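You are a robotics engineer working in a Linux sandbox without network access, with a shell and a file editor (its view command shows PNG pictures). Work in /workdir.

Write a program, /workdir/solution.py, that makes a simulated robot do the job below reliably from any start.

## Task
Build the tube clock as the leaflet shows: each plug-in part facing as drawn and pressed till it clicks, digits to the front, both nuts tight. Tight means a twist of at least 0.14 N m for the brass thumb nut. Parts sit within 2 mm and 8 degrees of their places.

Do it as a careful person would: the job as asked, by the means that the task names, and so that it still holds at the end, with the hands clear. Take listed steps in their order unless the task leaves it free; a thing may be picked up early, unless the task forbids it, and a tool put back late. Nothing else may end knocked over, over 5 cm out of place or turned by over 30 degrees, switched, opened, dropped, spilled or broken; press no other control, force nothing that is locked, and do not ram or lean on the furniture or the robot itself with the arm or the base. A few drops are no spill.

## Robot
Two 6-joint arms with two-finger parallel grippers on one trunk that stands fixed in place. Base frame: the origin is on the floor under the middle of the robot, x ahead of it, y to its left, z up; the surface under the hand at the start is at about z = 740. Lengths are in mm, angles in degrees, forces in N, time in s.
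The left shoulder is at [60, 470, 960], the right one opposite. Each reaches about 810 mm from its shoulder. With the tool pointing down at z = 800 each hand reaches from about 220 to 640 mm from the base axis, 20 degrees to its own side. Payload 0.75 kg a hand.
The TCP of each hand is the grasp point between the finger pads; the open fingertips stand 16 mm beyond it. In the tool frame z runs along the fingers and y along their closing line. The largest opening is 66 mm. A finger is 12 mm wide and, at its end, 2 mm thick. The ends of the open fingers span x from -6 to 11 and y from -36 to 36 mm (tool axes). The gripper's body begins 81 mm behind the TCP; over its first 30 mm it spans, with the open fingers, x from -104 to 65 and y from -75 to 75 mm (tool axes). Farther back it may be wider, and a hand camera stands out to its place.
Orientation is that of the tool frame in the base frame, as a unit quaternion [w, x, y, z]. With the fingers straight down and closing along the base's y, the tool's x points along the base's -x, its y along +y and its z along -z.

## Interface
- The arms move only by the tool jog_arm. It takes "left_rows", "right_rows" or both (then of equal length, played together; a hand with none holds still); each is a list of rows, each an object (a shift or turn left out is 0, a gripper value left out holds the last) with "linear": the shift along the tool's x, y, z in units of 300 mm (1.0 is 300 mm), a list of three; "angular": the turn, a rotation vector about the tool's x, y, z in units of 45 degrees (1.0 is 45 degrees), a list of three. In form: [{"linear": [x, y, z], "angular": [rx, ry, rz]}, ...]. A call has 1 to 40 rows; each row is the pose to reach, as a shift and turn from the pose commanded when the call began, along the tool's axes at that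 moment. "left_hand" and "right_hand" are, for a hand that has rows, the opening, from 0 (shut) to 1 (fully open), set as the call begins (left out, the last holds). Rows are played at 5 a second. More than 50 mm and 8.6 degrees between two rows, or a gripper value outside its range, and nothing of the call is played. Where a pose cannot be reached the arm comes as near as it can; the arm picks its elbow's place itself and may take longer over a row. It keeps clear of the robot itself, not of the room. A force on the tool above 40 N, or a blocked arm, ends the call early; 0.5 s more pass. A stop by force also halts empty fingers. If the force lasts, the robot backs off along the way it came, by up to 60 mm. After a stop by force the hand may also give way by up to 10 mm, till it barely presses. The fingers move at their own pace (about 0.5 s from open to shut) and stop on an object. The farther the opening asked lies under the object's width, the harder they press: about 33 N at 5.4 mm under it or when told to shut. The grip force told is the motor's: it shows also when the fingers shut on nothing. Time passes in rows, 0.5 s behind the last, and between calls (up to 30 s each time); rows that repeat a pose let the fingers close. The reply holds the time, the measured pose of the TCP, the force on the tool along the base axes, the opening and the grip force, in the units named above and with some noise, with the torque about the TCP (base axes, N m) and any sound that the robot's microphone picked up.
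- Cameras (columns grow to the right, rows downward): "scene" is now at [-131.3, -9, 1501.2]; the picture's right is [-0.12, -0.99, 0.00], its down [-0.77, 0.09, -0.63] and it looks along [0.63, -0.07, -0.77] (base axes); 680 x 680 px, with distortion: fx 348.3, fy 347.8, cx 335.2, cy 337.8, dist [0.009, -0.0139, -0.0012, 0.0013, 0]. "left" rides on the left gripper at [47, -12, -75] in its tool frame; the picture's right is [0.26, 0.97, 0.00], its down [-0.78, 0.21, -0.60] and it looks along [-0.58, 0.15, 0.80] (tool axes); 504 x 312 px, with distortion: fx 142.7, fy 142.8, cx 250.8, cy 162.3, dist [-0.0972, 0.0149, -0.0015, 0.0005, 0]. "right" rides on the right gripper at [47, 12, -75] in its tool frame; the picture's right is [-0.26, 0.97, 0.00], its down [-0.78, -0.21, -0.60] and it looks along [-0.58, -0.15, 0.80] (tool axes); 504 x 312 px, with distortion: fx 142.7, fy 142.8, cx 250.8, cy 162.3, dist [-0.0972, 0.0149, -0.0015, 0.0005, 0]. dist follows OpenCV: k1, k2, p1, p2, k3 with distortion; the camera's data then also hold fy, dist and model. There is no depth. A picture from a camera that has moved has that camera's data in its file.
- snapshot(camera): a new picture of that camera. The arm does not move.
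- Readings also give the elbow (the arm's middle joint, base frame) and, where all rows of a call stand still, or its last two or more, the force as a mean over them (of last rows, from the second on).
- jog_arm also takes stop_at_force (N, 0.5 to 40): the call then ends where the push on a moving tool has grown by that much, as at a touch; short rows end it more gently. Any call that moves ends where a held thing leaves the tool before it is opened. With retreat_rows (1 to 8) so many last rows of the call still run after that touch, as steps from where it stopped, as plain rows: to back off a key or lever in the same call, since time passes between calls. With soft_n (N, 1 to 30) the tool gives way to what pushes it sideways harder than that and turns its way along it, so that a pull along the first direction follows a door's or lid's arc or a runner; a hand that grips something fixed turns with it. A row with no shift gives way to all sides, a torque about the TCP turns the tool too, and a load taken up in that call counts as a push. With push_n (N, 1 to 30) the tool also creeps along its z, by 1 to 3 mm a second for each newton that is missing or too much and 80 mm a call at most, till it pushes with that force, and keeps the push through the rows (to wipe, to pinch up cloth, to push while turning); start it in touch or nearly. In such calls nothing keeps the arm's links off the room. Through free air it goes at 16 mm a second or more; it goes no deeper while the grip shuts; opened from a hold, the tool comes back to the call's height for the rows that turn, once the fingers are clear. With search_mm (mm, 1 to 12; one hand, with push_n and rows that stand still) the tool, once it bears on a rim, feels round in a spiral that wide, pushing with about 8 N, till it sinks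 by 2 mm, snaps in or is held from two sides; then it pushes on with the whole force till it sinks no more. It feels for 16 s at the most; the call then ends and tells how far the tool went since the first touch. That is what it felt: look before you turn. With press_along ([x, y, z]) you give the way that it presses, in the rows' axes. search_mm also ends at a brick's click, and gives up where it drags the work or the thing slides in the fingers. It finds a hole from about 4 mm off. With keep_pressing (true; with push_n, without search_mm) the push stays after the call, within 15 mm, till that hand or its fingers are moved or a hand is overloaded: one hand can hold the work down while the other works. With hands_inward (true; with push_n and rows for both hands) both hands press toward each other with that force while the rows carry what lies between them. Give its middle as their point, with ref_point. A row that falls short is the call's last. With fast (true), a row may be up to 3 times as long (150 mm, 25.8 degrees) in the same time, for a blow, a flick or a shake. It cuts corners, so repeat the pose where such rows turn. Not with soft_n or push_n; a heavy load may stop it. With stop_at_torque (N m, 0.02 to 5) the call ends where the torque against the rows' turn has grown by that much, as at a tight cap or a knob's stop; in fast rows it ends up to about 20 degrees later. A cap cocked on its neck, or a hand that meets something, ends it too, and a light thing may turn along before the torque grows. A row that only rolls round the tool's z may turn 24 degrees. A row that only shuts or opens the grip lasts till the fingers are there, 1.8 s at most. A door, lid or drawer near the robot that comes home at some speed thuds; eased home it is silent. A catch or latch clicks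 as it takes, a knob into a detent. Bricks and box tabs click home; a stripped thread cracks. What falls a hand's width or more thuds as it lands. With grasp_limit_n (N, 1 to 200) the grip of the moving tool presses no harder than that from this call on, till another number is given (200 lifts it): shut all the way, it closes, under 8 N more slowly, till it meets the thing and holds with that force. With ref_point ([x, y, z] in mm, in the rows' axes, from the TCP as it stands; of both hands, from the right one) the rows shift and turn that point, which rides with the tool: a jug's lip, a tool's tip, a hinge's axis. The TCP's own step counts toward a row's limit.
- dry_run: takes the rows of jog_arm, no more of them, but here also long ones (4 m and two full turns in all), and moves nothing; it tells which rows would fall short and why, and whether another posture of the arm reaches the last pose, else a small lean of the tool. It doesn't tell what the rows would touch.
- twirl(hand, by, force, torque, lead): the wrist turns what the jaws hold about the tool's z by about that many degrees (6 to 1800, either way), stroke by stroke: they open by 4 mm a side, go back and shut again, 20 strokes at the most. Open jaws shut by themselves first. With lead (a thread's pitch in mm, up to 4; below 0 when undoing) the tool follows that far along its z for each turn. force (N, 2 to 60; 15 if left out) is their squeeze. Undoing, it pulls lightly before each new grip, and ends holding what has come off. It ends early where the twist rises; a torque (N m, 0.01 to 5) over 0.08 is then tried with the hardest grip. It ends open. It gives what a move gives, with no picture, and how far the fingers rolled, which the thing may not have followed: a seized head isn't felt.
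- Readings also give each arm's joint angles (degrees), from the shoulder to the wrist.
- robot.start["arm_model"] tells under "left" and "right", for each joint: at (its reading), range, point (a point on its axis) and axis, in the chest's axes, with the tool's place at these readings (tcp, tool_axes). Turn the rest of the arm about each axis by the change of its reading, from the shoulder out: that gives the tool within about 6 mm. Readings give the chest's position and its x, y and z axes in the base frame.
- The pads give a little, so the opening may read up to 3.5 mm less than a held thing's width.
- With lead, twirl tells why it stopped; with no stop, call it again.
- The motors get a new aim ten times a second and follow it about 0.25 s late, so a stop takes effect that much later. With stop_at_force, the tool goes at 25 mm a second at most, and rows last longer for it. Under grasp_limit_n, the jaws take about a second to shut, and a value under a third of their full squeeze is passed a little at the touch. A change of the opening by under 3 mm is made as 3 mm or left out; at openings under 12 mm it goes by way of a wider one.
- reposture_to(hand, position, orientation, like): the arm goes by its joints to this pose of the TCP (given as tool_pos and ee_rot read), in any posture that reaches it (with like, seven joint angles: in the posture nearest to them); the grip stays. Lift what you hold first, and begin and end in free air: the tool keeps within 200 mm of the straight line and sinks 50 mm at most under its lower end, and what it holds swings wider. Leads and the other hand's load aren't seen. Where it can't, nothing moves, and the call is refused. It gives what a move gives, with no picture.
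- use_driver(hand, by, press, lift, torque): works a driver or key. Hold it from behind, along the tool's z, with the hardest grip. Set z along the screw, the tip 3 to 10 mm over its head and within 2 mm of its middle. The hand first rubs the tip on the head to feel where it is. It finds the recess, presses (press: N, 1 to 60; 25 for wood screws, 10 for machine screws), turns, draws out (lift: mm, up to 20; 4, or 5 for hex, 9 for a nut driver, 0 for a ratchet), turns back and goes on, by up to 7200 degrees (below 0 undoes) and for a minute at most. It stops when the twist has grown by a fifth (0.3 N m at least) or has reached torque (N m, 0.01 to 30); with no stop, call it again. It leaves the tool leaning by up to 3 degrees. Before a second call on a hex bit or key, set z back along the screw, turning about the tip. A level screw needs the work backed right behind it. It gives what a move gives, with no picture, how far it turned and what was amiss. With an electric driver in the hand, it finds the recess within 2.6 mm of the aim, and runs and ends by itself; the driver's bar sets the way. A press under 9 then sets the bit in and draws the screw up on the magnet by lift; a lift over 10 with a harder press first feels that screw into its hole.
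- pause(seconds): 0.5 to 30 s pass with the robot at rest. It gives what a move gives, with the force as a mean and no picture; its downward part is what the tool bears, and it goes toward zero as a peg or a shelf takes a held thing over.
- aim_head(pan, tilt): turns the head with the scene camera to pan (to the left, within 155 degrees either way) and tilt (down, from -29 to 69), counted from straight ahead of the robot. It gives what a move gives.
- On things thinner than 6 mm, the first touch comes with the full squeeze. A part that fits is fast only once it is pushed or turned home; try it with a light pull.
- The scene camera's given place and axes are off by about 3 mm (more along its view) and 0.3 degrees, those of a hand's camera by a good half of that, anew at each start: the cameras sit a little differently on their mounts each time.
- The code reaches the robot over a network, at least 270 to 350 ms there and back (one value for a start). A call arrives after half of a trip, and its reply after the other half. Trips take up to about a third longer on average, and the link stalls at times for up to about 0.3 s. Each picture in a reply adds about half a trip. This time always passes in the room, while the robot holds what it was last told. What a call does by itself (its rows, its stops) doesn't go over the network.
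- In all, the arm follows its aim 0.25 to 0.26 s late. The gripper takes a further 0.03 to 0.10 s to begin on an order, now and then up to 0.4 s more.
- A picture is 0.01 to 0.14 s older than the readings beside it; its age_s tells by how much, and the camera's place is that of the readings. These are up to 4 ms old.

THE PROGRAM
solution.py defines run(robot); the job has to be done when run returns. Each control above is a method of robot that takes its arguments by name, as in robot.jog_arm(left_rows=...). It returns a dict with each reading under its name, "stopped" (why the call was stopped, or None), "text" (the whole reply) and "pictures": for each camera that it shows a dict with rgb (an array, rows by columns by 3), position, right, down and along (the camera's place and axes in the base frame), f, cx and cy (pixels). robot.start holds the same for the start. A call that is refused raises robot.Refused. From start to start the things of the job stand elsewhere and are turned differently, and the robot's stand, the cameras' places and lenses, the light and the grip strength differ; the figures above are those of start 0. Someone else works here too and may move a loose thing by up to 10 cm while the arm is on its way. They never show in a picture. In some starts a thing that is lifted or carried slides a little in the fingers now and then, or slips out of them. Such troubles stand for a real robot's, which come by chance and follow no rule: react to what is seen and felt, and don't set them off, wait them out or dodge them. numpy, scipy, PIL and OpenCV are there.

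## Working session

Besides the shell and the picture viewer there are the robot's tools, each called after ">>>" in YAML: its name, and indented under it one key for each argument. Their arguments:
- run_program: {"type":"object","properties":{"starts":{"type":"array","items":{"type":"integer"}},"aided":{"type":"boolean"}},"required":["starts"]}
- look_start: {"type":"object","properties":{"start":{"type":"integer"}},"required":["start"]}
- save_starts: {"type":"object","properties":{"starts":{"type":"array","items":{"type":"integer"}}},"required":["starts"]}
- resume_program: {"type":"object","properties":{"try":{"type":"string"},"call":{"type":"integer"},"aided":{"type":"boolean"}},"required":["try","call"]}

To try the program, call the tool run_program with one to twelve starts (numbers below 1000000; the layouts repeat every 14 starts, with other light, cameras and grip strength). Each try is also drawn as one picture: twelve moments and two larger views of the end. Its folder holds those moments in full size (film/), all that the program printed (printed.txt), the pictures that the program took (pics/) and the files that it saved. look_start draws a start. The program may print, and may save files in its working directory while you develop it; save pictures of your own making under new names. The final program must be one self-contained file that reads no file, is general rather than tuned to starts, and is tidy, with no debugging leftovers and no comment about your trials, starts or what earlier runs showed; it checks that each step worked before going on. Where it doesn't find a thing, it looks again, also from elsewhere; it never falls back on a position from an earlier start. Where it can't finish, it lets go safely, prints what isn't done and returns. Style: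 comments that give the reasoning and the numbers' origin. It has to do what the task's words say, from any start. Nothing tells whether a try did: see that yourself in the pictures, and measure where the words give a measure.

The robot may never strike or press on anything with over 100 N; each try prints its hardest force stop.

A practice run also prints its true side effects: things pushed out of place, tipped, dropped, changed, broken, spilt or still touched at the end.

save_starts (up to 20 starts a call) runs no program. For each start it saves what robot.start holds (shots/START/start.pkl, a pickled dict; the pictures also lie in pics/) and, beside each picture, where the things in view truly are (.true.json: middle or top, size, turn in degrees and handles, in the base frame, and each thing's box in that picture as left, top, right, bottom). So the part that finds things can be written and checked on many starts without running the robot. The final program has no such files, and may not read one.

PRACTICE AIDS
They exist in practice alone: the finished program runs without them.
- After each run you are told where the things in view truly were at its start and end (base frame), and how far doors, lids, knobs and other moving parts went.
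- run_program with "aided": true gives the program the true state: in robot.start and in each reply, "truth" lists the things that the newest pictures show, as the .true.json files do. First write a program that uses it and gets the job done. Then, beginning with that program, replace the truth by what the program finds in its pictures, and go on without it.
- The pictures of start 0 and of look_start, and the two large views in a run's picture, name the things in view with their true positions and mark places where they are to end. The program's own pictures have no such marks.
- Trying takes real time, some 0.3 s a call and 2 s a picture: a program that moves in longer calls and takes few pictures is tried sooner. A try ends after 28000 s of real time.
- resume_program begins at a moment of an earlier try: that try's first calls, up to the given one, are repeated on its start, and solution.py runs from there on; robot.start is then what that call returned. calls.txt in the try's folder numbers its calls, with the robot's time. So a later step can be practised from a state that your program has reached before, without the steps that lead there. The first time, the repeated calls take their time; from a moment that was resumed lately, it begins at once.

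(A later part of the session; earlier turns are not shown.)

```bash
cd /workdir; cat src/40_look.py src/50_arm.py
```

```text
def finger_points(points, opening, sign):
    return (points + (0, opening / 2, 0)) * (1, sign, 1)


def finger_mask(lens, mount, opening):
    """The pixels of a hand's picture that its own fingers and body fill."""
    mask = np.zeros((lens.height, lens.width), np.uint8)
    steps = np.linspace(0, 1, 6, endpoint=False)[:, None]
    for piece in FINGER:
        for sign in (1, -1):
            points = carry(inv(mount), finger_points(piece, opening, sign))
            points[:, 2] = np.maximum(points[:, 2], 2)
            flat = (points[:, :2] / points[:, 2:]).astype(np.float32)
            hull = points[cv2.convexHull(flat, returnPoints=False)[:, 0]][:, None]
            rim = (hull * (1 - steps) + np.roll(hull, -1, 0) * steps).reshape(-1, 3)
            cv2.fillPoly(mask, [np.round(lens.pixels(rim) * 8).astype(np.int32)], 1, shift=3)
    mask[int(0.86 * lens.height):] = 1
    return grow(mask, 2)


def stencil(shot, solids, frame, soft):
    """The model as this picture would show it under even light: its window, its cover and its colours."""
    seen = inv(shot.camera) @ frame
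    left, top, right, bottom = window = shot.lens.window(carry(seen, corners_of(solids)), 5)
    if min(right - left, bottom - top) < 6:
        return window, np.zeros((1, 1), np.float32), None
    label, _, faces = draw(solids, seen, shot.lens, window)
    colours = np.vstack([np.zeros((1, 3), np.float32), nominal(faces)])[label].mean(0)
    return window, (label > 0).mean(0, dtype=np.float32), blur(colours, np.hypot(soft, shot.lens.blur))


def sums(image, window, reach, weights):
    """The sum of the picture times the weights, for each shift of the window by up to reach rows and columns."""
    rows, columns = np.broadcast_to(np.ceil(reach).astype(int), 2)
    left, top, right, bottom = np.add(window, (-columns, -rows, columns, rows))
    height, width = image.shape[:2]
    part = cv2.copyMakeBorder(image[max(top, 0):bottom, max(left, 0):right], max(-top, 0), max(bottom - height, 0),
                              max(-left, 0), max(right - width, 0), cv2.BORDER_CONSTANT)
    return cv2.matchTemplate(part, weights.astype(np.float32), cv2.TM_CCORR)


def best_shift(shot, frame, window, body, scores):
    """The best score, and the pose moved on its own level to where that was."""
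    row, column = np.subtract(np.unravel_index(scores.argmax(), scores.shape), np.floor_divide(scores.shape, 2))
    rows, columns = np.nonzero(body)
    middle = np.array([window[0] + columns.mean(), window[1] + rows.mean()])
    before, after = shot.on_level([middle, middle + (column, row)], frame[2, 3] + 8)
    return float(scores.max()), shifted(frame, after - before)


def slide(shot, solids, frame, reach, soft=1.0):
    """Finds a thing by the pattern within its outline, up to reach pixels from frame."""
    window, body, colours = stencil(shot, solids, frame, soft)
    if body.sum() < 8:
        return 0.0, frame
    drawn = colours + (1 - blur(body, np.hypot(soft, shot.lens.blur)))[..., None] * shot.usual_colour(window)
    drawn = (drawn - Match.spread(drawn, body, 4 + soft)) * body[..., None]
    image, energy = shot.detail(soft)
    scale = np.sqrt((sums(energy, window, reach, body) + 20 * body.sum()) * (drawn ** 2).sum() + 1e-6)
    return best_shift(shot, frame, window, body, sums(image, window, reach, drawn) / scale)


def spot(shot, solids, frame, reach, soft=0.6):
    """Finds a small thing by how it stands out from the table, up to reach pixels from frame.

    The score is the share of the contrast there that the model explains in its own colours.
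    """
    window, body, colours = stencil(shot, solids, frame, soft)
    if body.sum() < 4:
        return 0.0, frame
    body = blur(body, np.hypot(soft, shot.lens.blur))
    near = np.minimum(8 * blur(body, 2.0), 1)
    free, ground, contrast, products = shot.contrast(np.sqrt(body.sum()), soft)

    def total(image, weights):
        return sums(image, window, reach, weights)

    # With the picture as ground * (1 - body) + gain * colours, all terms of the squared error are sums.
    energy = total(products[0], near)
    bare = energy + 2 * total(products[1], body) + total(products[2], body ** 2)
    overlap = total(contrast, colours) + total(ground, colours * body[..., None])
    own = total(free, (colours ** 2).sum(-1)) + 1e-3
    light = total(ground, np.dstack([near / 3] * 3)) / (total(free, near) + 1e-3) / TABLE_GREY
    gain = np.clip(overlap / own, 0.7 * light, 1.4 * light)
    error = bare - 2 * gain * overlap + gain ** 2 * own
    return best_shift(shot, frame, window, body > 0.1, (energy - error) / (energy + 40 * near.sum()))


def from_above(shot, middle, span, grain):
    """A part of the table as a camera in the same place would show it looking straight down, grain mm to the pixel."""
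    eye, corner = shot.camera[:3, 3], middle[:2] + span
    size = np.ceil(2 * np.asarray(span) / grain).astype(int)
    lens = Lens({"rgb": np.empty(size), "f": (eye[2] - TABLE) / grain,
                 "cx": (corner[1] - eye[1]) / grain, "cy": (corner[0] - eye[0]) / grain})
    camera = pose(eye, np.array([-Y, -X, -Z]).T)
    at = shot.pixels(carry(camera, np.dstack([lens.flat, np.ones(size)]))).astype(np.float32)
    hidden = cv2.remap(shot.hidden.astype(np.uint8), at, None, cv2.INTER_NEAREST, borderValue=1) > 0
    return Shot(cv2.remap(blur(shot.image, 0.7), at, None, cv2.INTER_LINEAR), lens, camera, hidden)


def standing_out(shot, middle):
    """By how many grey levels each spot of a small part's size differs from the table round it."""
    size = 18 * shot.lens.focus[0] / norm(middle - shot.camera[:3, 3])
    return blur(np.linalg.norm(shot.contrast(size, 0.6)[2], axis=-1), size / 4)


def specks(shot, middle, span, fixtures=None):
    """Places on the table within span of middle where something small stands out, the plainest first.

    The parts stand out by 45 grey levels or more, and the table's grain by under 25.  fixtures is a picture of what
    stood out before and is no part.
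    """
    strength = standing_out(shot, middle)
    rows, columns = np.nonzero((strength == cv2.dilate(strength, np.ones((5, 5)))) & (strength > 26))
    places, strength = shot.on_level(np.c_[columns, rows], TABLE + 6), strength[rows, columns]
    good = (carry(inv(shot.camera), places)[:, 2] > 0) & (np.abs(places - middle)[:, :2] < span).all(1)
    if fixtures is not None:
        good &= map_coordinates(fixtures.image, fixtures.pixels(places).T[::-1], order=1) < 0.6 * strength
    return places[good][np.argsort(-strength[good])] - Z * 6


def distinct(found, kind, count):
    """The best few of a list of (score, pose) that are not the same find twice."""
    best = []
    for score, frame in sorted(found, key=first_of, reverse=True):
        if len(best) < count and all(apart(frame, other) > max(14, kind.size[-2])
                                     or (kind.large and frame[:2, 0] @ other[:2, 0] < 0) for _, other in best):
            best.append((score, frame))
    return best


def search_large(shot, kind, sketch, middle, span):
    """The likeliest poses of a large thing within span (x and y) of middle, at any turn, as (score, pose)."""
    above, found = from_above(shot, middle, np.add(span, 120), 3.5), []
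    # Tall things lean away from the camera, so the model is drawn anew for each 320 mm of the table's width.
    strips = int(span[1] / 160) + 1
    for y in middle[1] + span[1] * ((2 * np.arange(strips) + 1) / strips - 1):
        reach = np.array([span[0], span[1] / strips]) / 3.5
        found += [slide(above, sketch, level(middle[0], y, TABLE + kind.rest, yaw), reach) for yaw in kind.turns]
    return distinct(found, kind, 3)


def search_small(shot, kind, places):
    """The likeliest poses of a small thing within 10 mm of these places, at any turn, as (score, pose)."""
    return distinct([spot(shot, kind.solids, level(*place, yaw), 10 * shot.lens.focus[0] / norm(place - shot.camera[:3, 3]))
                     for place in places for yaw in kind.turns], kind, 6)


def merit(match, solids):
    """How well a small thing fits, on the mean with free colours and with its own; 0 where it is far too bright or dark."""
    plain = Match(match.shot, solids, match.frame, 1.2, stiff=1e5)
    if min(match.shown, plain.shown) < 0.3:
        return 0.0
    light = match.shot.usual_colour((0, 0, None, match.shot.lens.height * 2 // 3)).mean() / TABLE_GREY
    own = (plain.shares[..., 1:] @ nominal(plain.faces)).mean(-1).sum() / plain.body.sum()
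    # Sheen adds up to 70 grey levels, also to what is black.
    return (match.score + plain.score) / 2 if 0.3 < plain.gain / light < 1.6 + 70 / own else 0.0


def recognise(shot, kind, frame, span, turns, known=True):
    """The best (merit, pose) of a small thing seen from near by, within span of frame and about at one of these turns.

    Near-square parts fit fairly well a quarter turn round, so each quarter is tried in full.  Sheen can make a dark
    part stand out less than the hand's shadow does, so a known pose is also tried as it is and by its pattern.
    """
    scale, quarters = shot.lens.focus[0] / norm(frame[:3, 3] - shot.camera[:3, 3]), {}
    for yaw in turns:
        found = spot(shot, kind.solids, frame @ level(0, 0, 0, yaw), span * scale)
        quarters.setdefault(round(yaw / 90) % 4, []).append(found)
    starts = [max(quarter, key=first_of)[1] for quarter in quarters.values()]
    if known:
        patterns = [slide(shot, kind.solids, frame @ level(0, 0, 0, 90 * quarter), 8 * scale) for quarter in quarters]
        starts += [frame] + [found for _, found in sorted(patterns, key=first_of)[-2:]]
    matches = [fit(shot, kind.solids, start, (4, 4, *ON_TABLE, 0.01 if kind.round else 10), (2, 1, 0)) for start in starts]
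    return max(((merit(match, kind.solids), upright(match.frame, frame[2, 3])) for match in matches), key=first_of)


def same_place(before, after, inside):
    """Whether the pattern that a picture has in the inside pixels lies within a pixel of there in a later one."""
    rows, columns = np.nonzero(inside)
    if len(rows) < 10:
        return False
    left, top, right, bottom = window = columns.min(), rows.min(), columns.max() + 1, rows.max() + 1
    first, second = (blur(np.log(image + 25), 0.6) - blur(np.log(image + 25), 2.6) for image in (before, after))
    weights = inside[top:bottom, left:right]
    pattern = (first[top:bottom, left:right] - first[inside].mean(0)) * weights[..., None]
    scale = np.sqrt(sums((second ** 2).sum(-1), window, 3, weights) * (pattern ** 2).sum() + 1e-6)
    scores = cv2.resize(sums(second, window, 3, pattern) / scale, None, fx=9, fy=9, interpolation=cv2.INTER_CUBIC)
    shift = np.subtract(np.unravel_index(scores.argmax(), scores.shape), np.floor_divide(scores.shape, 2)) / 9
    return scores.max() > 0.3 and norm(shift) < 0.9


def stripe_angle(shot, frame):
    """How far round a mounted tube's foot its stripe lies from the front of frame; None where no stripe stands out.

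    The foot shows from 5 mm up, where its ring ends, to where the plate's edge hides it, 15.4 mm before its axis.
    """
    eye, plate = (inv(frame) @ shot.camera)[:3, 3], PLATE_SEAT - SEATED
    angles = wrap(heading_of(eye) + 90) / 2 + np.arange(-50, 50.1, 0.5)
    x, y = 8.9 * np.sin(np.radians(angles)), -8.9 * np.cos(np.radians(angles))
    top = plate + (eye[2] - plate) * (y + 15.4) / (eye[1] + 15.4)
    at = shot.pixels(carry(frame, [np.c_[x, y, (top + 5) / 2 + up] for up in (-0.5, 0, 0.5, 1)])).transpose(2, 0, 1)[::-1]
    if map_coordinates(shot.hidden, at, order=0).any():
        return None
    # The plate's gold has little blue in it.  The stripe is 17 degrees wide, so each place is compared with those
    # 18 degrees to either side.
    row = blur(map_coordinates(shot.image[..., 2], at).mean(0)[None], 6)[0]
    rise = row[36:-36] - (row[:-72] + row[72:]) / 2
    plain = rise[rise.argmax()] > 6 and row[36 + rise.argmax()] > max(row[rise.argmax()], row[72 + rise.argmax()]) + 3
    return float(angles[36 + rise.argmax()]) if plain else None


def find_mount(lens, grey, mount):
    """Shifts a camera's mount until the open fingers' straight edges fall where the picture shows them."""
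    grey, given = blur(grey, 0.7), mount
    for reach in (7, 4, 2.5):
        steps, rows, misses = np.arange(-reach, reach, 0.1), [np.eye(3) * 0.2], [0.2 * gap(given, mount)[:3]]
        for (tip, root), outside in FINGER_EDGES:
            for sign in (1, -1):
                points = finger_points(np.linspace(tip, root, 14), WIDEST, sign)
                at, *others = (lens.pixels(carry(inv(shifted(mount, by)), points)) for by in (0 * X, X, Y, Z))
                across = (at[-1] - at[0])[::-1] * (1, -1) / norm(at[-1] - at[0])
                across *= np.sign(across @ (np.multiply(outside, (sign, 1))))
                spots = at[:, None] + steps[:, None] * across
                beyond, before = (map_coordinates(grey, (spots + k * across).T[::-1]).T for k in (0.7, -0.7))
                rise = beyond - before
                found = (rise.max(1) > 8) & (rise.argmax(1) % (len(steps) - 1) > 0)
                if found.sum() > 5:
                    for half in np.array_split(np.flatnonzero(found), 2):
                        rows.append([[(other - at)[half].mean(0) @ across for other in others]])
                        misses.append([np.median(steps[rise.argmax(1)[half]])])
        mount = shifted(mount, np.linalg.lstsq(np.vstack(rows), np.concatenate(misses), rcond=None)[0])
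    return mount


# ----------------------------------------------------------------------------
# The arms.
# ----------------------------------------------------------------------------

# Link lengths as robot.start["arm_model"] gives them.
UPPER_ARM, FOREARM, HAND = np.array([59.55, 0.0, 300.0]), 300.0, 199.7
TOOL_DOWN = np.diag([-1.0, 1.0, -1.0])
WIDEST = 66.0
# The joints' ranges from the same model, less a few degrees; the wrist is kept bent, off its singular line.
LOWEST, HIGHEST = np.array([-120.0, -60, 14, -110, 6, -170]), np.array([120.0, 68, 150, 110, 122, 170])
# Friction: a joint stays put until its order leads by SLACK degrees, and then stops within SCATTER.
SLACK = np.array([0.11, 0.8, 0.32, 0.2, 0.12, 0.12])
SCATTER = np.array([0.06, 0.07, 0.11, 0.1, 0.14, 0.14])
# N m for each degree by which an order leads its joint, from force readings against a fixed stop.
STIFFNESS = np.array([1.6, 4.6, 4.0, 1.0, 2.1, 0.25])
SHOULDER, WRIST = np.eye(6)[[1, 5]]


def quaternion_axes(quaternion):
    w, x, y, z = quaternion
    return Rotation.from_quat([x, y, z, w]).as_matrix()


def heading_vector(heading):
    return turn(Z * heading)[:, 0]


def heading_of(vector):
    return float(np.degrees(np.arctan2(vector[1], vector[0])))


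def pointing(heading, lean=0.0, toward=None):
    """Tool axes with the camera on the near side as one looks along heading, and the fingers
    leaning from straight down toward that heading or another one."""
    way = heading_vector(heading if toward is None else toward)
    return turn(np.cross(way, Z) * lean) @ turn(Z * heading) @ TOOL_DOWN


def camera_pose(picture):
    left, _, right = np.linalg.svd(np.stack([picture["right"], picture["down"], picture["along"]], 1))
    return pose(picture["position"], left @ right)


class Kinematics:
    """An arm's six joints, counted about the base's z or y when all stand at 0."""

    def __init__(self, shoulder):
        self.shoulder = np.asarray(shoulder, float)

    def chain(self, joints):
        """The tool's pose and its Jacobian (mm and degrees for a degree)."""
        axes, place, lines = np.eye(3), self.shoulder, []
        for angle, axis, link in zip(joints, (Z, Y, Y, Z, Y, Z), (0 * Z, UPPER_ARM, FOREARM * Z, 0 * Z, 0 * Z, HAND * Z)):
            lines.append((axes @ axis, place))
            axes = axes @ turn(axis * angle)
            place = place + axes @ link
        directions, points = np.array(lines).transpose(1, 0, 2)
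        return pose(place, axes), np.c_[np.radians(np.cross(directions, place - points)), directions].T

    def forward(self, joints):
        return self.chain(joints)[0]

    def inverse(self, tool):
        """The joints for a pose with the elbow up and the wrist bent down, or None beyond reach."""
        wrist = tool[:3, 3] - HAND * tool[:3, 2] - self.shoulder
        out, far, upper = np.hypot(*wrist[:2]), norm(wrist), norm(UPPER_ARM)
        cosine = (upper ** 2 + far ** 2 - FOREARM ** 2) / (2 * upper * far)
        if abs(cosine) >= 1:
            return None
        waist = np.degrees(np.arctan2(wrist[1], wrist[0]))
        first = np.arctan2(out, wrist[2]) - np.arccos(cosine)
        second = np.degrees(np.arctan2(out - upper * np.sin(first), wrist[2] - upper * np.cos(first)))
        shoulder = np.degrees(first - np.arctan2(UPPER_ARM[0], UPPER_ARM[2]))
        rest = (turn(Z * waist) @ turn(Y * second)).T @ tool[:3, :3]
        roll, bend, spin = np.degrees([np.arctan2(rest[1, 2], rest[0, 2]), np.arccos(np.clip(rest[2, 2], -1, 1)),
                                       np.arctan2(rest[2, 1], -rest[2, 0])])
        return np.array([waist, shoulder, second - shoulder, roll, bend, spin])


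class Arm(Kinematics):
    """An arm with its camera.  Poses are those of the real fingers, not the ones that the motors tell."""

    def __init__(self, link, side):
        start = link.robot.start
        super().__init__(np.add(start["chest position"], start["arm_model"][side]["point"][1]))
        self.link, self.side = link, side
        self.signs = np.ones(6) if side == "right" else np.array([-1.0, 1, 1, -1, 1, -1])
        self.offsets, self.stand, self.bend = np.zeros(6), np.zeros(3), np.eye(4)
        self.read(start)
        self.order = self.joints.copy()
        self.sag, self.slack = np.zeros(6), SLACK.copy()
        self.unsure = np.array([np.diag([0.3, 0.2 * slack]) ** 2 for slack in SLACK])
        self.lens = Lens(start["pictures"][side])
        self.told_mount = inv(self.forward(self.joints)) @ camera_pose(start["pictures"][side])
        self.mount = self.told_mount.copy()
        self.brightest = np.zeros((self.lens.height, self.lens.width), np.float32)
        self.views, self.parked = [], False
        # What the hand holds and by which grip, its pose in the tool's frame and the picture that told so,
        # whether it has met anything since, and whether the robot has told of its loss.
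        self.held = self.grasp = self.hold = self.glimpse = None
        self.pushed = self.emptied = False
        link.arms.append(self)

    def read(self, reply):
        """The joint readings are rounded to 0.1 degrees, a millimetre at the tool; the pose sharpens them."""
        joints = np.delete(reply[self.side + "_joint angles"], 2) * self.signs
        told = pose(reply[self.side + "_tool_pos"], quaternion_axes(reply[self.side + "_ee_rot"]))
        tool, jacobian = self.chain(joints)
        weights = 1 / np.array([0.1, 0.1, 0.1, 0.05, 0.05, 0.05])
        rows = np.vstack([jacobian * weights[:, None], np.eye(6) / 0.04])
        self.joints = joints + np.linalg.lstsq(rows, np.r_[gap(told, tool) * weights, np.zeros(6)], rcond=None)[0]
        self.force = np.array(reply[self.side + "_wrist_force"], float)
        self.torque = np.array(reply[self.side + "_torque"], float)
        self.opening = float(reply[self.side + "_opening"])

    def tool_at(self, joints):
        return shifted(self.forward(joints + self.offsets), self.stand) @ self.bend

    @property
    def tool(self):
        return self.tool_at(self.joints)

    def solve(self, tool):
        joints = self.inverse(shifted(tool, -self.stand) @ inv(self.bend))
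        return None if joints is None else joints - self.offsets

    def joints_for(self, tool):
        joints = self.solve(tool)
        if joints is None:
            raise Trouble(f"a pose is beyond the {self.side} arm's reach")
        return joints

    def leeway(self, tool):
        """By how many degrees the joints stay inside their ranges at this pose; below 0 it is out of reach."""
        joints = self.solve(tool)
        return -90.0 if joints is None else float(np.minimum(joints - LOWEST, HIGHEST - joints).min())

    def outward(self, point):
        return heading_of(point - self.shoulder)

    def play(self, orders, **options):
        """Sends a list of joint orders as rows.  Gives the last reply."""
        steps, last, self.parked = [], self.order, False
        for order in orders:
            step = gap(self.forward(order), self.forward(last))
            count = int(max(norm(step[:3]) / 44, norm(step[3:]) / 7.8)) + 1
            steps += [last + (order - last) * (k + 1) / count for k in range(count)]
            last = order
        for first in range(0, len(steps), 40):
            part, back = steps[first:first + 40], inv(self.forward(self.order))
            moves = [back @ self.forward(order) for order in part]
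            rows = [{"linear": (move[:3, 3] / 300).tolist(), "angular": (turn_of(move) / 45).tolist()} for move in moves]
            reply = self.link.call("jog_arm", **{self.side + "_rows": rows}, **options)
            self.order = part[-1]
            # After a stop the robot takes the measured pose as its order.
            if reply["stopped"] or "out of reach" in reply["text"]:
                self.order = self.joints.copy()
                self.emptied = self.emptied or "left the tool" in str(reply["stopped"])
                reply["short"] = True
                break
        return reply

    def follow(self, path, hold=2, free=True, **options):
        """Takes the joints along a path, each led by its slack, and then eases them.

        Only a move through free air tells anything about sag and slack.
        """
        orders, last, way = [], self.joints, np.zeros(6)
        start = self.joints
        for joints in path:
            moving = np.abs(joints - last) > SCATTER / 2
            way = np.where(moving, np.sign(joints - last), way)
            last = np.where(moving, joints, last)
            orders.append(joints + self.sag + way * self.slack)
        reply = self.play(orders + orders[-1:] * hold + [path[-1] + self.sag], **options)
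        if "force on the tool" in str(reply["stopped"]):
            raise Trouble(f"the {self.side} hand has met something")
        if free and "short" not in reply:
            self.learn(path[-1] - self.joints, way, np.abs(path[-1] - start).max())
        return reply

    def learn(self, short, way, travel):
        """A Kalman step for each joint's sag and slack, from how far it fell short."""
        for k in range(6):
            self.unsure[k] += np.diag([0.015 + 0.01 * min(travel, 30), 0.001 * min(travel, 30)]) ** 2
            if way[k]:
                effect = np.array([1.0, way[k]])
                gain = self.unsure[k] @ effect / (effect @ self.unsure[k] @ effect + SCATTER[k] ** 2)
                self.sag[k] += gain[0] * short[k]
                self.slack[k] = np.clip(self.slack[k] + gain[1] * short[k], SLACK[k] / 2, SLACK[k] * 2)
                self.unsure[k] -= np.outer(gain, effect @ self.unsure[k])

    def line(self, target, pace=30.0, first=None):
        """Joint positions along the straight way to a pose."""
        first = self.joints if first is None else first
        start, goal = self.tool_at(first), self.joints_for(target)
        spin = goal[5] - first[5]
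        step = gap(target @ pose(axes=turn(-Z * spin)), start)
        count = int(max(norm(step[:3]) / pace, norm(step[3:]) / 5, abs(spin) / 6.5)) + 1
        path = []
        for k in range(1, count):
            joints = self.solve(nudged(start, step * k / count) @ pose(axes=turn(Z * spin * k / count)))
            even = first + (goal - first) * k / count
            if joints is None or (np.minimum(joints - LOWEST, HIGHEST - joints)[:5] < 0).any():
                joints = even
            joints[5] = even[5] + wrap(joints[5] - even[5])
            path.append(joints)
        return path + [goal]

    def move(self, *targets, pace=30.0, **options):
        path = [self.joints]
        for target in targets:
            path += self.line(target, pace, path[-1])
        return self.follow(path[1:], **options)

    def settle(self, target, within=0.6, tries=4, height=0.5):
        """Moves to a pose again and again until the readings have the fingers there; height is that error's weight."""
        for _ in range(tries):
            miss = gap(target, self.tool)
            if norm(miss[:3] * (1, 1, height)) < within and norm(miss[3:]) < 0.7:
                break
            self.move(target, pace=12)

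    def lead(self, force, torque=(0, 0, 0)):
        """By how much the orders must lead the joints for the tool to exert this force and torque."""
        jacobian = self.chain(self.joints)[1]
        return (np.degrees(force) @ jacobian[:3] / 1000 + np.asarray(torque) @ jacobian[3:]) / STIFFNESS

    def press(self, force, at=(0, 0, 0), rows=6, **options):
        """Builds up a force at a point of the tool.  A plain order to go down would push sideways too, half as hard."""
        lead = self.lead(force, np.cross(self.tool[:3, :3] @ at, force) / 1000)
        lead += np.clip(lead, -self.slack, self.slack) * 0.7
        start, end = self.order, self.joints + self.sag + lead
        ramp = [start + (end - start) * (k + 1) / rows for k in range(rows)]
        return self.play(ramp + [end] * 3, **options)

    def dipped(self, joints, by):
        """The joints with the tool let down so far by the shoulder alone."""
        return joints + SHOULDER * by / -self.chain(joints)[1][2, 1]

    def dip(self, by):
        """Lets the tool down with only one joint moving, which strays half as far as a straight move does."""
        end = self.order + SHOULDER * (self.dipped(self.joints, by) + self.sag + self.slack - self.order)
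        return self.play([self.order + (end - self.order) * share for share in (0.5, 0.7, 0.85, 1, 1, 1)])

    def ease(self):
        """Takes all push off the tool, so that it does not spring aside when it comes free."""
        rest = self.joints + self.sag
        return self.play([(self.order + rest) / 2] + [rest] * 3)

    def grip(self, opening, **options):
        return self.play([self.order] * 3, **{self.side + "_hand": opening / WIDEST}, **options)

    def look(self):
        picture = self.link.call("snapshot", camera=self.side)["pictures"][self.side]
        if self.opening > WIDEST - 0.5:
            self.brightest = np.maximum(self.brightest, picture["rgb"].mean(2, dtype=np.float32))
        return Shot(picture["rgb"], self.lens, self.tool @ self.mount, finger_mask(self.lens, self.mount, self.opening))


class Link:
    """The way to the robot.  latched tells whether the last sound was a part clicking home, not one coming free."""

    def __init__(self, robot):
        self.robot, self.arms, self.latched = robot, [], False

    def call(self, name, **arguments):
        reply = getattr(self.robot, name)(**arguments)
        heard = str(reply.get("heard"))
        if "snap" in heard or "pop" in heard:
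            self.latched = heard.rfind("snap") > heard.rfind("pop")
        if "left_tool_pos" in reply:
            for arm in self.arms:
                arm.read(reply)
        return reply
```

```bash
cd /workdir; cat src/55_room.py src/60_calib.py src/70_bench.py src/75_plan.py
```

```text
# ----------------------------------------------------------------------------
# Keeping clear.  The hand is a cloud of points and each thing an upright box.
# ----------------------------------------------------------------------------


def box_points(low, high, spacing):
    """Points on the faces of a box."""
    lines = [np.linspace(a, b, int((b - a) / spacing) + 2) for a, b in zip(low, high)]
    grid = np.stack(np.meshgrid(*lines), -1).reshape(-1, 3)
    return grid[((grid == low) | (grid == high)).any(1)]


# The body as the robot's description gives it, drawn on to the wrist, and the camera's housing.
BODY_POINTS = np.vstack([box_points((-104, -75, -111), (65, 75, -81), 20), box_points((-50, -50, -230), (65, 50, -111), 30),
                         [(x, y, z) for x, z in ((31, -88), (47, -75), (63, -62), (77, -81)) for y in (-35, -12, 12, 35)]])
# One finger, from its 2 mm end back to the slide: the corners of its section at each depth.
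FINGER_POINTS = np.array([(x, y, z) for z in (16, 12, 8, 3, -3, -10, -20, -32, -45, -60)
                          for x in np.linspace(-2 - 0.36 * (16 - z), 10 + 0.2 * (16 - z), 4)
                          for y in (0.1 * (16 - z), 2.5 + 0.44 * (16 - z))])


def hand_points(opening):
    return np.vstack([finger_points(FINGER_POINTS, opening, 1), finger_points(FINGER_POINTS, opening, -1), BODY_POINTS])


def room_around(points, boxes):
    """The least distance from points to boxes, each the pose of its foot and a size as in Kind."""
    least = np.inf
    for frame, size in boxes:
        at = np.abs(carry(inv(frame), points) - Z * size[-1] / 2)
        out = at - (*size[:2], size[2] / 2) if len(size) == 3 else np.c_[np.hypot(*at.T[:2]) - size[0], at[:, 2] - size[1] / 2]
        least = min(least, (np.linalg.norm(np.maximum(out, 0), axis=1) + np.minimum(out.max(1), 0)).min())
    return float(least)


def room_ahead(points):
    """How far points are from the leaflets, which stand along the mats' far edge and lean back by some 20 degrees."""
    return float((690 + 0.35 * (points[:, 2] - TABLE) - points[:, 0]).min())


def raised(arm, tool, by):
    """The pose so much higher, drawn in toward the shoulder as far as the arm's reach asks."""
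    for back in range(0, 200, 5):
        higher = shifted(tool, Z * by - heading_vector(arm.outward(tool[:3, 3])) * back)
        if arm.leeway(higher) > 0:
            return higher
    return tool


def travel(arm, target, boxes, load=None, margin=22.0):
    """Takes the hand to a pose by the lowest way that keeps it and its load (points in the tool's frame) clear.

    The margin is twice what the soft joints sag on a long move.
    """
    points = hand_points(arm.opening) if load is None else np.vstack([hand_points(arm.opening), load])

    def room(tool):
        cloud = carry(tool, points)
        return min(room_around(cloud, boxes), cloud[:, 2].min() - TABLE)

    start, best = arm.tool, None
    lower = min(start[2, 3], target[2, 3])
    for rise in range(0, 281, 20):
        ends = [raised(arm, tool, max(lower + rise - tool[2, 3], 0)) for tool in (start, target)]
        least = min(room(arm.tool_at(joints)) for joints in [arm.solve(ends[0])] + arm.line(ends[1], 20, arm.solve(ends[0]))
                    if joints is not None)
        if best is None or least > best[0] + 1:
            best = least, ends
        if least > margin:
            break
    over_start, over_target = best[1]
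    if norm(gap(over_start, start)) > 1:
        reply = arm.move(over_start, over_target)
    else:
        reply = arm.move(over_target)
    if norm(gap(over_target, target)) > 1 and not reply["stopped"]:
        reply = arm.move(target, pace=20)
    return reply


def view_pose(arm, point, distance, spin=0.0, lean=0.0, toward=0.0):
    """A tool pose that has the point in the free upper half of the hand's picture.

    spin and toward count from the line that leads out from the shoulder.  The tool leans out
    farther where the arm would not reach otherwise.
    """
    out = arm.outward(point)
    sight = np.array([-0.12, -np.sign(arm.mount[1, 3]) * 0.08, 1.0])
    for more in range(0, 60, 4):
        axes = turn(np.cross(heading_vector(out), Z) * more) @ pointing(out + spin, lean, out + toward)
        tool = pose(point - axes @ (sight * distance + arm.mount[:3, 3]), axes)
        if arm.leeway(tool) > 2:
            return tool
    return None


def calibrate(arms, anchors):
    """Finds the joints' zero errors from views of the base, which stands flat on the table.

    Each view is (joints, the base as the camera saw it, its information matrix, the number of the
    place where the base stood).  anchors holds a guess (x, y, yaw) for each place; better ones come back.
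    """
    arms = [arm for arm in arms if arm.views]
    count = 14 * len(arms)
    # The robot's description allows for some degrees at the joints, and 6 mm or so in the head camera's guess.
    doubts = np.r_[np.tile([1.5, 1.5, 1.5, 3, 3, 3, 1, 1, 1, 0.2, 0.2, 0.2, 4, 4], len(arms)), np.tile([6, 6, 1], len(anchors))]
    guess = np.r_[np.zeros(count), np.ravel(anchors)]
    floor = np.diag([0.4, 0.4, 0.4, 0.3, 0.3, 0.1]) ** 2
    views = [(arm, joints, seen, np.linalg.inv(np.linalg.cholesky(4 * np.linalg.inv(sure) + floor)), place)
             for arm in arms for joints, seen, sure, place in arm.views]

    def misses(scaled):
        values = guess + scaled * doubts
        for arm, own in zip(arms, values[:count].reshape(-1, 14)):
            arm.offsets, arm.bend, arm.stand = own[:6], pose(own[6:9], turn(own[9:12])), np.r_[own[12:], 0]
        stood = [level(x, y, TABLE, yaw) for x, y, yaw in values[count:].reshape(-1, 3)]
        return np.concatenate([white @ gap(arm.tool_at(joints) @ arm.mount @ seen, stood[place])
                               for arm, joints, seen, white, place in views] + [scaled])

    scaled = least_squares(misses, np.zeros(len(guess)), loss="soft_l1", f_scale=2, max_nfev=15).x
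    misses(scaled)
    return (guess + scaled * doubts)[count:].reshape(-1, 3)


def find_blur(shot, solids, frame):
    """Cameras differ in sharpness; this keeps the blur with which the drawing fits best."""
    scores = {}
    for shot.lens.blur in (0.45, 0.55, 0.65, 0.8, 1.0, 1.25):
        match = Match(shot, solids, frame)
        scores[shot.lens.blur] = ((match.image - match.drawn) ** 2 * match.weight[..., None]).sum() / match.weight.sum()
    shot.lens.blur = min(scores, key=scores.get)


# ----------------------------------------------------------------------------
# What is known of the bench.
# ----------------------------------------------------------------------------

# The part of the table that the arms reach, as its middle and its half sizes.
BENCH, BENCH_SPAN = np.array([515.0, -50.0, TABLE]), np.array([275.0, 470.0])
# Small parts lie on the wooden table, which ends some 400 mm to the left; the dark gap there would pass for one.
SMALL_BENCH, SMALL_SPAN = np.array([515.0, -135.0, TABLE]), np.array([275.0, 435.0])
# With the fingers leaning by 45 degrees a hand reaches the table this far from its shoulder.
FARTHEST = 740.0
# The deck that the arms stand on, as a box: the cameras show its front edge at x = 174, 98 mm above the table.
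DECK = level(-126, 0, TABLE), (300, 620, 98)


class Thing:
    """A part; frame is the pose of its foot, on the base once it is mounted and else in the room."""

    def __init__(self, kind, frame, racked=False):
        self.kind, self.frame, self.racked = kind, frame, racked
        # Whether a hand's camera has made sure of it or has missed it, and how often a hand has failed to take it.
        self.seen, self.doubted, self.fumbles = False, False, 0
        # A nut is snug once it is down and done once it is tight; a tube is done once it is seen to face the front.
        self.snug, self.done, self.tries = False, False, 0

    @property
    def perched(self):
        """Whether it lies loose on the base, whose board is higher than anything else that parts rest on."""
        return self.frame[2, 3] > TABLE + BOARD - 1

    def cloud(self):
        size = self.kind.size
        return box_points((-size[0], -size[-2], 0), (size[0], size[-2], size[-1]), 15)


class Bench:
    def __init__(self, link):
        self.link, self.lens = link, Lens(link.robot.start["pictures"]["scene"])
        self.lens.blur, self.amiss = 0.6, np.zeros(3)
        self.base = self.rack = self.rest = None
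        self.loose, self.mounted = [], []
        # All specks in the last survey, and what stood out beside the parts before any was touched.
        self.clutter, self.fixtures = np.zeros((0, 3)), None
        # Where a part was sought in vain, and where each kind of part was last lost.
        self.failures, self.lost = [], {}
        # Whether a hand has missed the base or the rack since the head last looked.
        self.stale = False

    def wanted(self, name):
        """The places on the base that still lack this kind of part."""
        return [level(*place) for place in dict(STEPS)[name]
                if not any(thing.kind.name == name and apart(thing.frame, pose(place)) < 5 for thing in self.mounted)]

    def of_kind(self, name):
        return [thing for thing in self.loose if thing.kind.part == name]

    def racked(self):
        return [thing for thing in self.loose if thing.racked]

    def clock(self):
        """The model of the base with what is on it."""
        return BASE + [solid.moved(*thing.frame[:3, 3]) for thing in self.mounted for solid in thing.kind.solids]

    def stock(self):
        """The model of the rack with the tubes that are left in it."""
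        return RACK + [solid.moved(*(inv(self.rack) @ tube.frame)[:3, 3]) for tube in self.racked() for solid in TUBE_SKETCH]

    def boxes(self, but=None):
        """All that the hands must keep clear of."""
        boxes = [DECK] + [(thing.frame, thing.kind.size) for thing in self.loose if thing is not but]
        if self.base is not None and (but is None or but.kind.name != "base"):
            boxes += [(self.base, KINDS["base"].size)] + [(self.base @ level(x, RING_Y, 0), (12, RING_TOP)) for x in RINGS]
            boxes += [(self.base @ level(side * STUD_X, STUD_Y, 0), (2.5, STUD)) for side in (1, -1)]
            boxes += [(self.base @ thing.frame, thing.kind.size) for thing in self.mounted if thing is not but]
        if self.rest is not None and (but is None or but.kind.name != "plate"):
            boxes.append((self.rest, (85, 30, 12)))
        return boxes + ([] if self.rack is None else [(self.rack, KINDS["rack"].size)])

    def picture(self):
        """A picture by the head camera, without the hands."""
        picture = self.link.call("snapshot", camera="scene")["pictures"]["scene"]
        shot = Shot(picture["rgb"], self.lens, shifted(camera_pose(picture), self.amiss))
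        hands = np.zeros(shot.hidden.shape, np.uint8)
        for arm in self.link.arms:
            cv2.fillPoly(hands, [cv2.convexHull(shot.pixels(carry(arm.tool, hand_points(WIDEST))).astype(np.int32))], 1)
        return shot.without(grow(hands, 6))

    def mend(self, by):
        """Corrects all that the head camera has told by a shift that the hands have found."""
        self.amiss, self.clutter = self.amiss + by, self.clutter + by
        for thing in self.loose:
            thing.frame = shifted(thing.frame, by)
        if self.fixtures is not None:
            self.fixtures.camera = shifted(self.fixtures.camera, by)
        self.rack, self.rest = (None if frame is None else shifted(frame, by) for frame in (self.rack, self.rest))

    def find_large(self, shot, kind, solids, sketch=None):
        """The pose at which a large thing fits a picture best, if it fits well."""
        best = 0.3, None
        for score, frame in search_large(shot, kind, sketch or kind.sketch, BENCH, BENCH_SPAN):
            match = fit(shot, solids, frame, (20, 20, *ON_TABLE, 10), (2, 1, 0), judged=0)
            if score * match.score > best[0] and match.shown > 0.5:
                best = score * match.score, upright(match.frame, frame[2, 3])
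        return best[1]

    def find_again(self, shot, kind, solids, frame):
        """Looks where a large thing stood before it looks everywhere."""
        if frame is not None:
            match = fit(shot, solids, upright(frame, TABLE), (10, 10, *ON_TABLE, 5), (2, 1, 0), judged=0)
            if match.score > 0.55:
                return upright(match.frame, TABLE)
        return self.find_large(shot, kind, solids, None if solids is kind.solids else solids)

    def move_base(self, base):
        """What lies loose on the base goes with it."""
        for thing in self.loose:
            if thing.perched:
                thing.frame = base @ inv(self.base) @ thing.frame
        self.base = base

    def move_rack(self, rack):
        """The rack looks the same half a turn round; its tubes go with it the shorter way."""
        if rack[:2, 0] @ self.rack[:2, 0] < 0:
            rack = rack @ level(0, 0, 0, 180)
        for tube in self.racked():
            tube.frame = rack @ inv(self.rack) @ tube.frame
        self.rack = rack

    def find_base(self, shot):
        base = self.find_again(shot, KINDS["base"], self.clock() if self.mounted else BASE, self.base)
        if base is not None:
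            self.move_base(base)
        return base is not None

    def find_rack(self, shot):
        if self.rack is None:
            rack = self.rack = self.find_large(shot, KINDS["rack"], FULL_RACK)
            if rack is not None:
                self.loose += [Thing(KINDS["tube"], rack @ level(x, y, RACK_FLOOR), True) for x, y in HOLES]
        else:
            rack = self.find_again(shot, KINDS["rack"], self.stock(), self.rack)
            if rack is not None:
                self.move_rack(rack)
        return rack is not None

    def find_plate(self, shot):
        plate = self.find_large(shot, KINDS["plate"], RESTING_PLATE)
        if plate is not None:
            self.loose.append(Thing(KINDS["plate"], plate))
            self.rest = upright(plate, TABLE)

    def find_small(self, shot, middle, span):
        """Hands the specks out to the kinds of part still missing, the best fits first."""
        places = [place for place in specks(shot, middle, span, self.fixtures)
                  if min(norm((place - arm.shoulder)[:2]) for arm in self.link.arms) < FARTHEST][:45]
        offers = []
        for name in filter(self.missing, LIES):
            found = [] if name == "tube" else [entry for entry in search_small(shot, KINDS[name], places) if entry[0] > 0.55]
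            if name in self.lost:
                # A part that has fallen may look like anything from afar; the nearer and plainer specks are the likelier.
                found += [(0.55 - norm(place - self.lost[name]) / 3000 - 0.01 * rank, pose(place))
                          for rank, place in enumerate(places)]
            offers += [(score, Thing(KINDS[name], frame)) for score, frame in found]
        for _, thing in sorted(offers, key=lambda offer: 0.12 * self.misses(offer[1]) - offer[0]):
            if (self.missing(thing.kind.name) and self.misses(thing) < 3
                    and room_around(carry(thing.frame, [5 * Z]), self.boxes()) > 4):
                self.loose.append(thing)

    def misses(self, thing):
        return sum(name == thing.kind.part and apart(frame, thing.frame) < 14 for name, frame in self.failures)

    def put_by(self, thing):
        """Notes that a part was not found at its place.  It may be there all the same, and lie askew."""
        thing.doubted = True
        self.failures.append((thing.kind.part, thing.frame))
        self.lost.setdefault(thing.kind.part, thing.frame[:3, 3])
        if thing.perched and self.misses(thing) >= 3:
            self.loose.remove(thing)

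    def fumble(self, thing):
        """Notes that a part was not got hold of.  It may have toppled, and at every third time it is doubted."""
        thing.fumbles += 1
        self.lost.setdefault(thing.kind.part, thing.frame[:3, 3])
        if thing.fumbles % 3 == 0:
            self.put_by(thing)

    def missing(self, name):
        return len(self.of_kind(name)) < len(self.wanted(name))

    def bare(self, shot):
        """A picture without the things that have been found."""
        shot = shot.without(shot.cover(self.clock(), self.base, 1))
        if self.rack is not None:
            shot = shot.without(shot.cover(self.stock(), self.rack, 1))
        for thing in self.loose:
            if thing.kind.name == "plate":
                shot = shot.without(shot.cover([Solid((0, 0, 108, 29), -12, 3, "gold")], thing.frame, 1))
            elif not thing.racked:
                shot = shot.without(shot.cover(thing.kind.solids, thing.frame, 2))
        return shot

    @staticmethod
    def stays(thing, shot):
        """Whether a part is still taken to be where it was.  One that is keeps its name, whatever else has turned up."""
        if thing.racked or thing.perched or (thing.seen and not thing.doubted):
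            return True
        return not (thing.doubted or thing.kind.large) and spot(shot, thing.kind.solids, thing.frame, 1)[0] > 0.55

    def survey(self, shot):
        """Takes stock anew in a picture of the whole bench, whose base has been found."""
        self.stale, self.loose = False, [thing for thing in self.loose if self.stays(thing, shot)]
        self.find_rack(shot.without(shot.cover(self.clock(), self.base, 1)))
        if self.missing("plate"):
            self.find_plate(self.bare(shot))
        shot = self.bare(shot)
        self.clutter = specks(shot, BENCH, BENCH_SPAN)[:45]
        self.find_small(shot, SMALL_BENCH, SMALL_SPAN)
        if self.fixtures is None and not (self.lost or self.mounted) and not any(map(self.missing, LIES)):
            self.fixtures = Shot(cv2.dilate(standing_out(self.bare(shot), BENCH), np.ones((3, 3))), shot.lens, shot.camera)


# ----------------------------------------------------------------------------
# Choosing a grip: one that an arm can reach and has room for, both where the
# thing lies and where it is to go.
# ----------------------------------------------------------------------------

# The outline of a finger's pad, from 35 mm up round the tip and back.
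PAD = np.vstack([np.linspace(a, b, 40) for a, b in (((-14.6, 0, -18), (-2, 0, 16)), ((-2, 0, 16), (10, 0, 16)),
                                                    ((10, 0, 16), (17, 0, -18)))])
TIP = np.array([4.0, 0.0, 16.0])
# Leaning to the camera's side, the hand clears the table up to 45 degrees; the other way its long side dips early.
LEANS = (0, 5, 10, 15, 20, 25, 30, 35, 40, 45, -5, -10, -15, -20)
ALL_ROUND = np.arange(0, 360, 15)
# How high above a part's foot the fingertips end.  A module sinks 2 mm into its socket before it needs a push, and
# its board ends at 7 mm: held at 3 mm it has 4 mm in the pads.
TIP_HEIGHTS = {"chip": 3.0, "red module": 3.2, "blue module": 3.2, "buzzer": 4.8, "sleeve": 8.0, "nut": 2.5, "tube": 45.0}
DEEP_GRIPS = ("sleeve", "tube", "plate")


class Grip:
    """The tool's pose in a thing's frame, with its lowest point at low and the pads centred on point below top."""

    def __init__(self, point, axes, low, top, width, gape, cost):
        pad = PAD @ axes.T
        lift = low - pad[:, 2].min()
        touching = pad[pad[:, 2] + lift < top]
        self.tool = pose((*(point - (touching.min(0) + touching.max(0))[:2] / 2), lift), axes)
        self.pivot = np.array([*point, (max(low, 0) + top) / 2])
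        self.low, self.width, self.opening, self.cost = low, width, min(width + gape, WIDEST), cost


def grips(thing, rough=False):
    """The ways to hold a thing; rough ones only serve to bring it nearer."""
    kind = thing.kind
    if kind.name == "base":
        # The base is wider than the hand opens.  The notch between its two middle rings is near its centre.
        return [Grip((0, RING_Y), pointing(heading, lean), BOARD + 3, RING_TOP, 19, 15, 0.5 * abs(lean))
                for heading in (0, 180) for lean in LEANS if abs(lean) <= 20]
    if kind.name == "plate":
        # The fingers go into two holes and take the web between them; a finger fits a hole up to 34 degrees of lean.
        # From behind and without a lean, the camera sees little of the base past the plate.
        return [Grip((x, RING_Y), pointing(heading, lean) @ turn(X * roll), -4, 3, width, 18,
                     0.003 * x * x + 0.15 * abs(lean) + 0.5 * abs(roll) + 0.5 * max(10 - lean, 0) * (heading == 270))
                for x, width in ((0, 5), (30.5, 14), (-30.5, 14), (61, 5), (-61, 5)) for heading in (90, 270)
                for lean in (0, 8, 15, 20, 25, 30, 34, -8, -15) for roll in (0, 6, -6, 12, -12)]
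    if kind.fallen and not rough:
        return [rolling_grip(kind, lean) for lean in (45, 40, 35, 30)]
    low, top = TIP_HEIGHTS.get(kind.name, 2.5), min(kind.size[-1], 62)
    if len(kind.size) == 2:
        sides = [(heading, kind.size[0], 0) for heading in ALL_ROUND]
    elif rough:
        # A light part turns square to the pads when they meet it a little askew.
        sides = [(90 * k + askew, kind.size[1 - k % 2], askew) for k in range(4) for askew in (0, 8, -8, 15, -15)]
    else:
        sides = [(0, kind.size[1], 0), (180, kind.size[1], 0)]
    steepest = 45 if rough else 15 if kind.name in PLUGS else 25
    # On the base the rings leave no room for a wide opening.
    gape = 8 if thing.perched else 14
    # Held off its middle, a part can be got from close beside something else.
    return [Grip(heading_vector(heading)[:2] * aside, pointing(heading, lean), min(low, 2.5) if rough and low < 10 else low, top,
                 2 * half, gape, 0.15 * abs(lean) + 0.1 * max(-lean, 0) + 0.3 * abs(askew) + 0.5 * max(lean - 40, 0) + 3 * abs(aside))
            for heading, half, askew in sides if half < 25 for lean in LEANS if lean <= steepest
            for aside in ((0, 3.5, -3.5) if rough and abs(lean) <= 10 else [0])]


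def rolling_grip(kind, lean):
    """A grip that leans along y, to roll a fallen part by leaning back.  The tips stay 2 mm inside the part's far side."""
    grip = Grip((0, 0), pointing(90, lean), 2.5, kind.size[-1], 2 * kind.size[0], 14, 0.0)
    grip.tool[1, 3] -= max(carry(grip.tool, PAD)[:, 1].max() + 2 - kind.size[-2], 0)
    return grip


def rolled(kind, angle):
    """The pose in which a fallen part stands on the edge of its far side."""
    axes, half = turn(-X * angle), np.array([0, kind.size[-2], kind.size[-1] / 2])
    return pose(Z * (np.abs(axes[2]) @ half), axes) @ pose(-Z * half[2])


def reach_cost(arm, tool, lift=0.0):
    """Counts against a pose near the end of a joint's range, where the arm is stretched and least exact."""
    joints = arm.solve(tool)
    if joints is None or (lift and arm.leeway(shifted(tool, Z * lift)) < 0):
        return np.inf
    leeway = np.minimum(joints - LOWEST, HIGHEST - joints).min()
    return np.inf if leeway < 0 else 0.3 * max(14 - leeway, 0) + 0.01 * abs(joints[5])


def room_cost(tool, opening, boxes, least=1.5):
    """Counts against a pose with little room round the hand."""
    cloud = carry(tool, hand_points(opening))
    body = cloud[-len(BODY_POINTS):]
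    room = min(room_around(cloud, boxes), room_around(body, boxes) - 5, body[:, 2].min() - TABLE - 5)
    return np.inf if room < least else 1.5 * max(6 - room, 0) + 0.2 * max(15 - room_ahead(body), 0)


def plan(arms, thing, goals, boxes, rough, misses):
    """The best (arm, grip, goal) to take a thing to one of the goals, each (cost, pose); None if there is none.

    After a miss the costs are shuffled a little, so that the next try is with another grip and from another side.
    """
    chance = np.random.default_rng(misses)
    offers = [(grip.cost + reach_cost(arm, thing.frame @ grip.tool, 15) + 6 * misses * chance.random(), arm, grip)
              for grip in grips(thing, rough) for arm in arms]
    best = np.inf, None
    for cost, arm, grip in sorted(offers, key=first_of):
        if cost >= best[0]:
            break
        start = thing.frame @ grip.tool
        cost += room_cost(start, grip.opening, boxes)
        if cost >= best[0]:
            continue
        spin = arm.solve(start)[5]
        ends = [(extra + reach_cost(arm, goal @ grip.tool, 25), goal) for extra, goal in goals if cost + extra < best[0]]
        for more, goal in sorted(ends, key=first_of):
            if cost + more >= best[0]:
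                break
            more += 0.01 * abs(arm.solve(goal @ grip.tool)[5] - spin) + room_cost(goal @ grip.tool, grip.width + 7, boxes, 0.5)
            if cost + more < best[0]:
                best = cost + more, (arm, grip, goal)
    return best[1]
```

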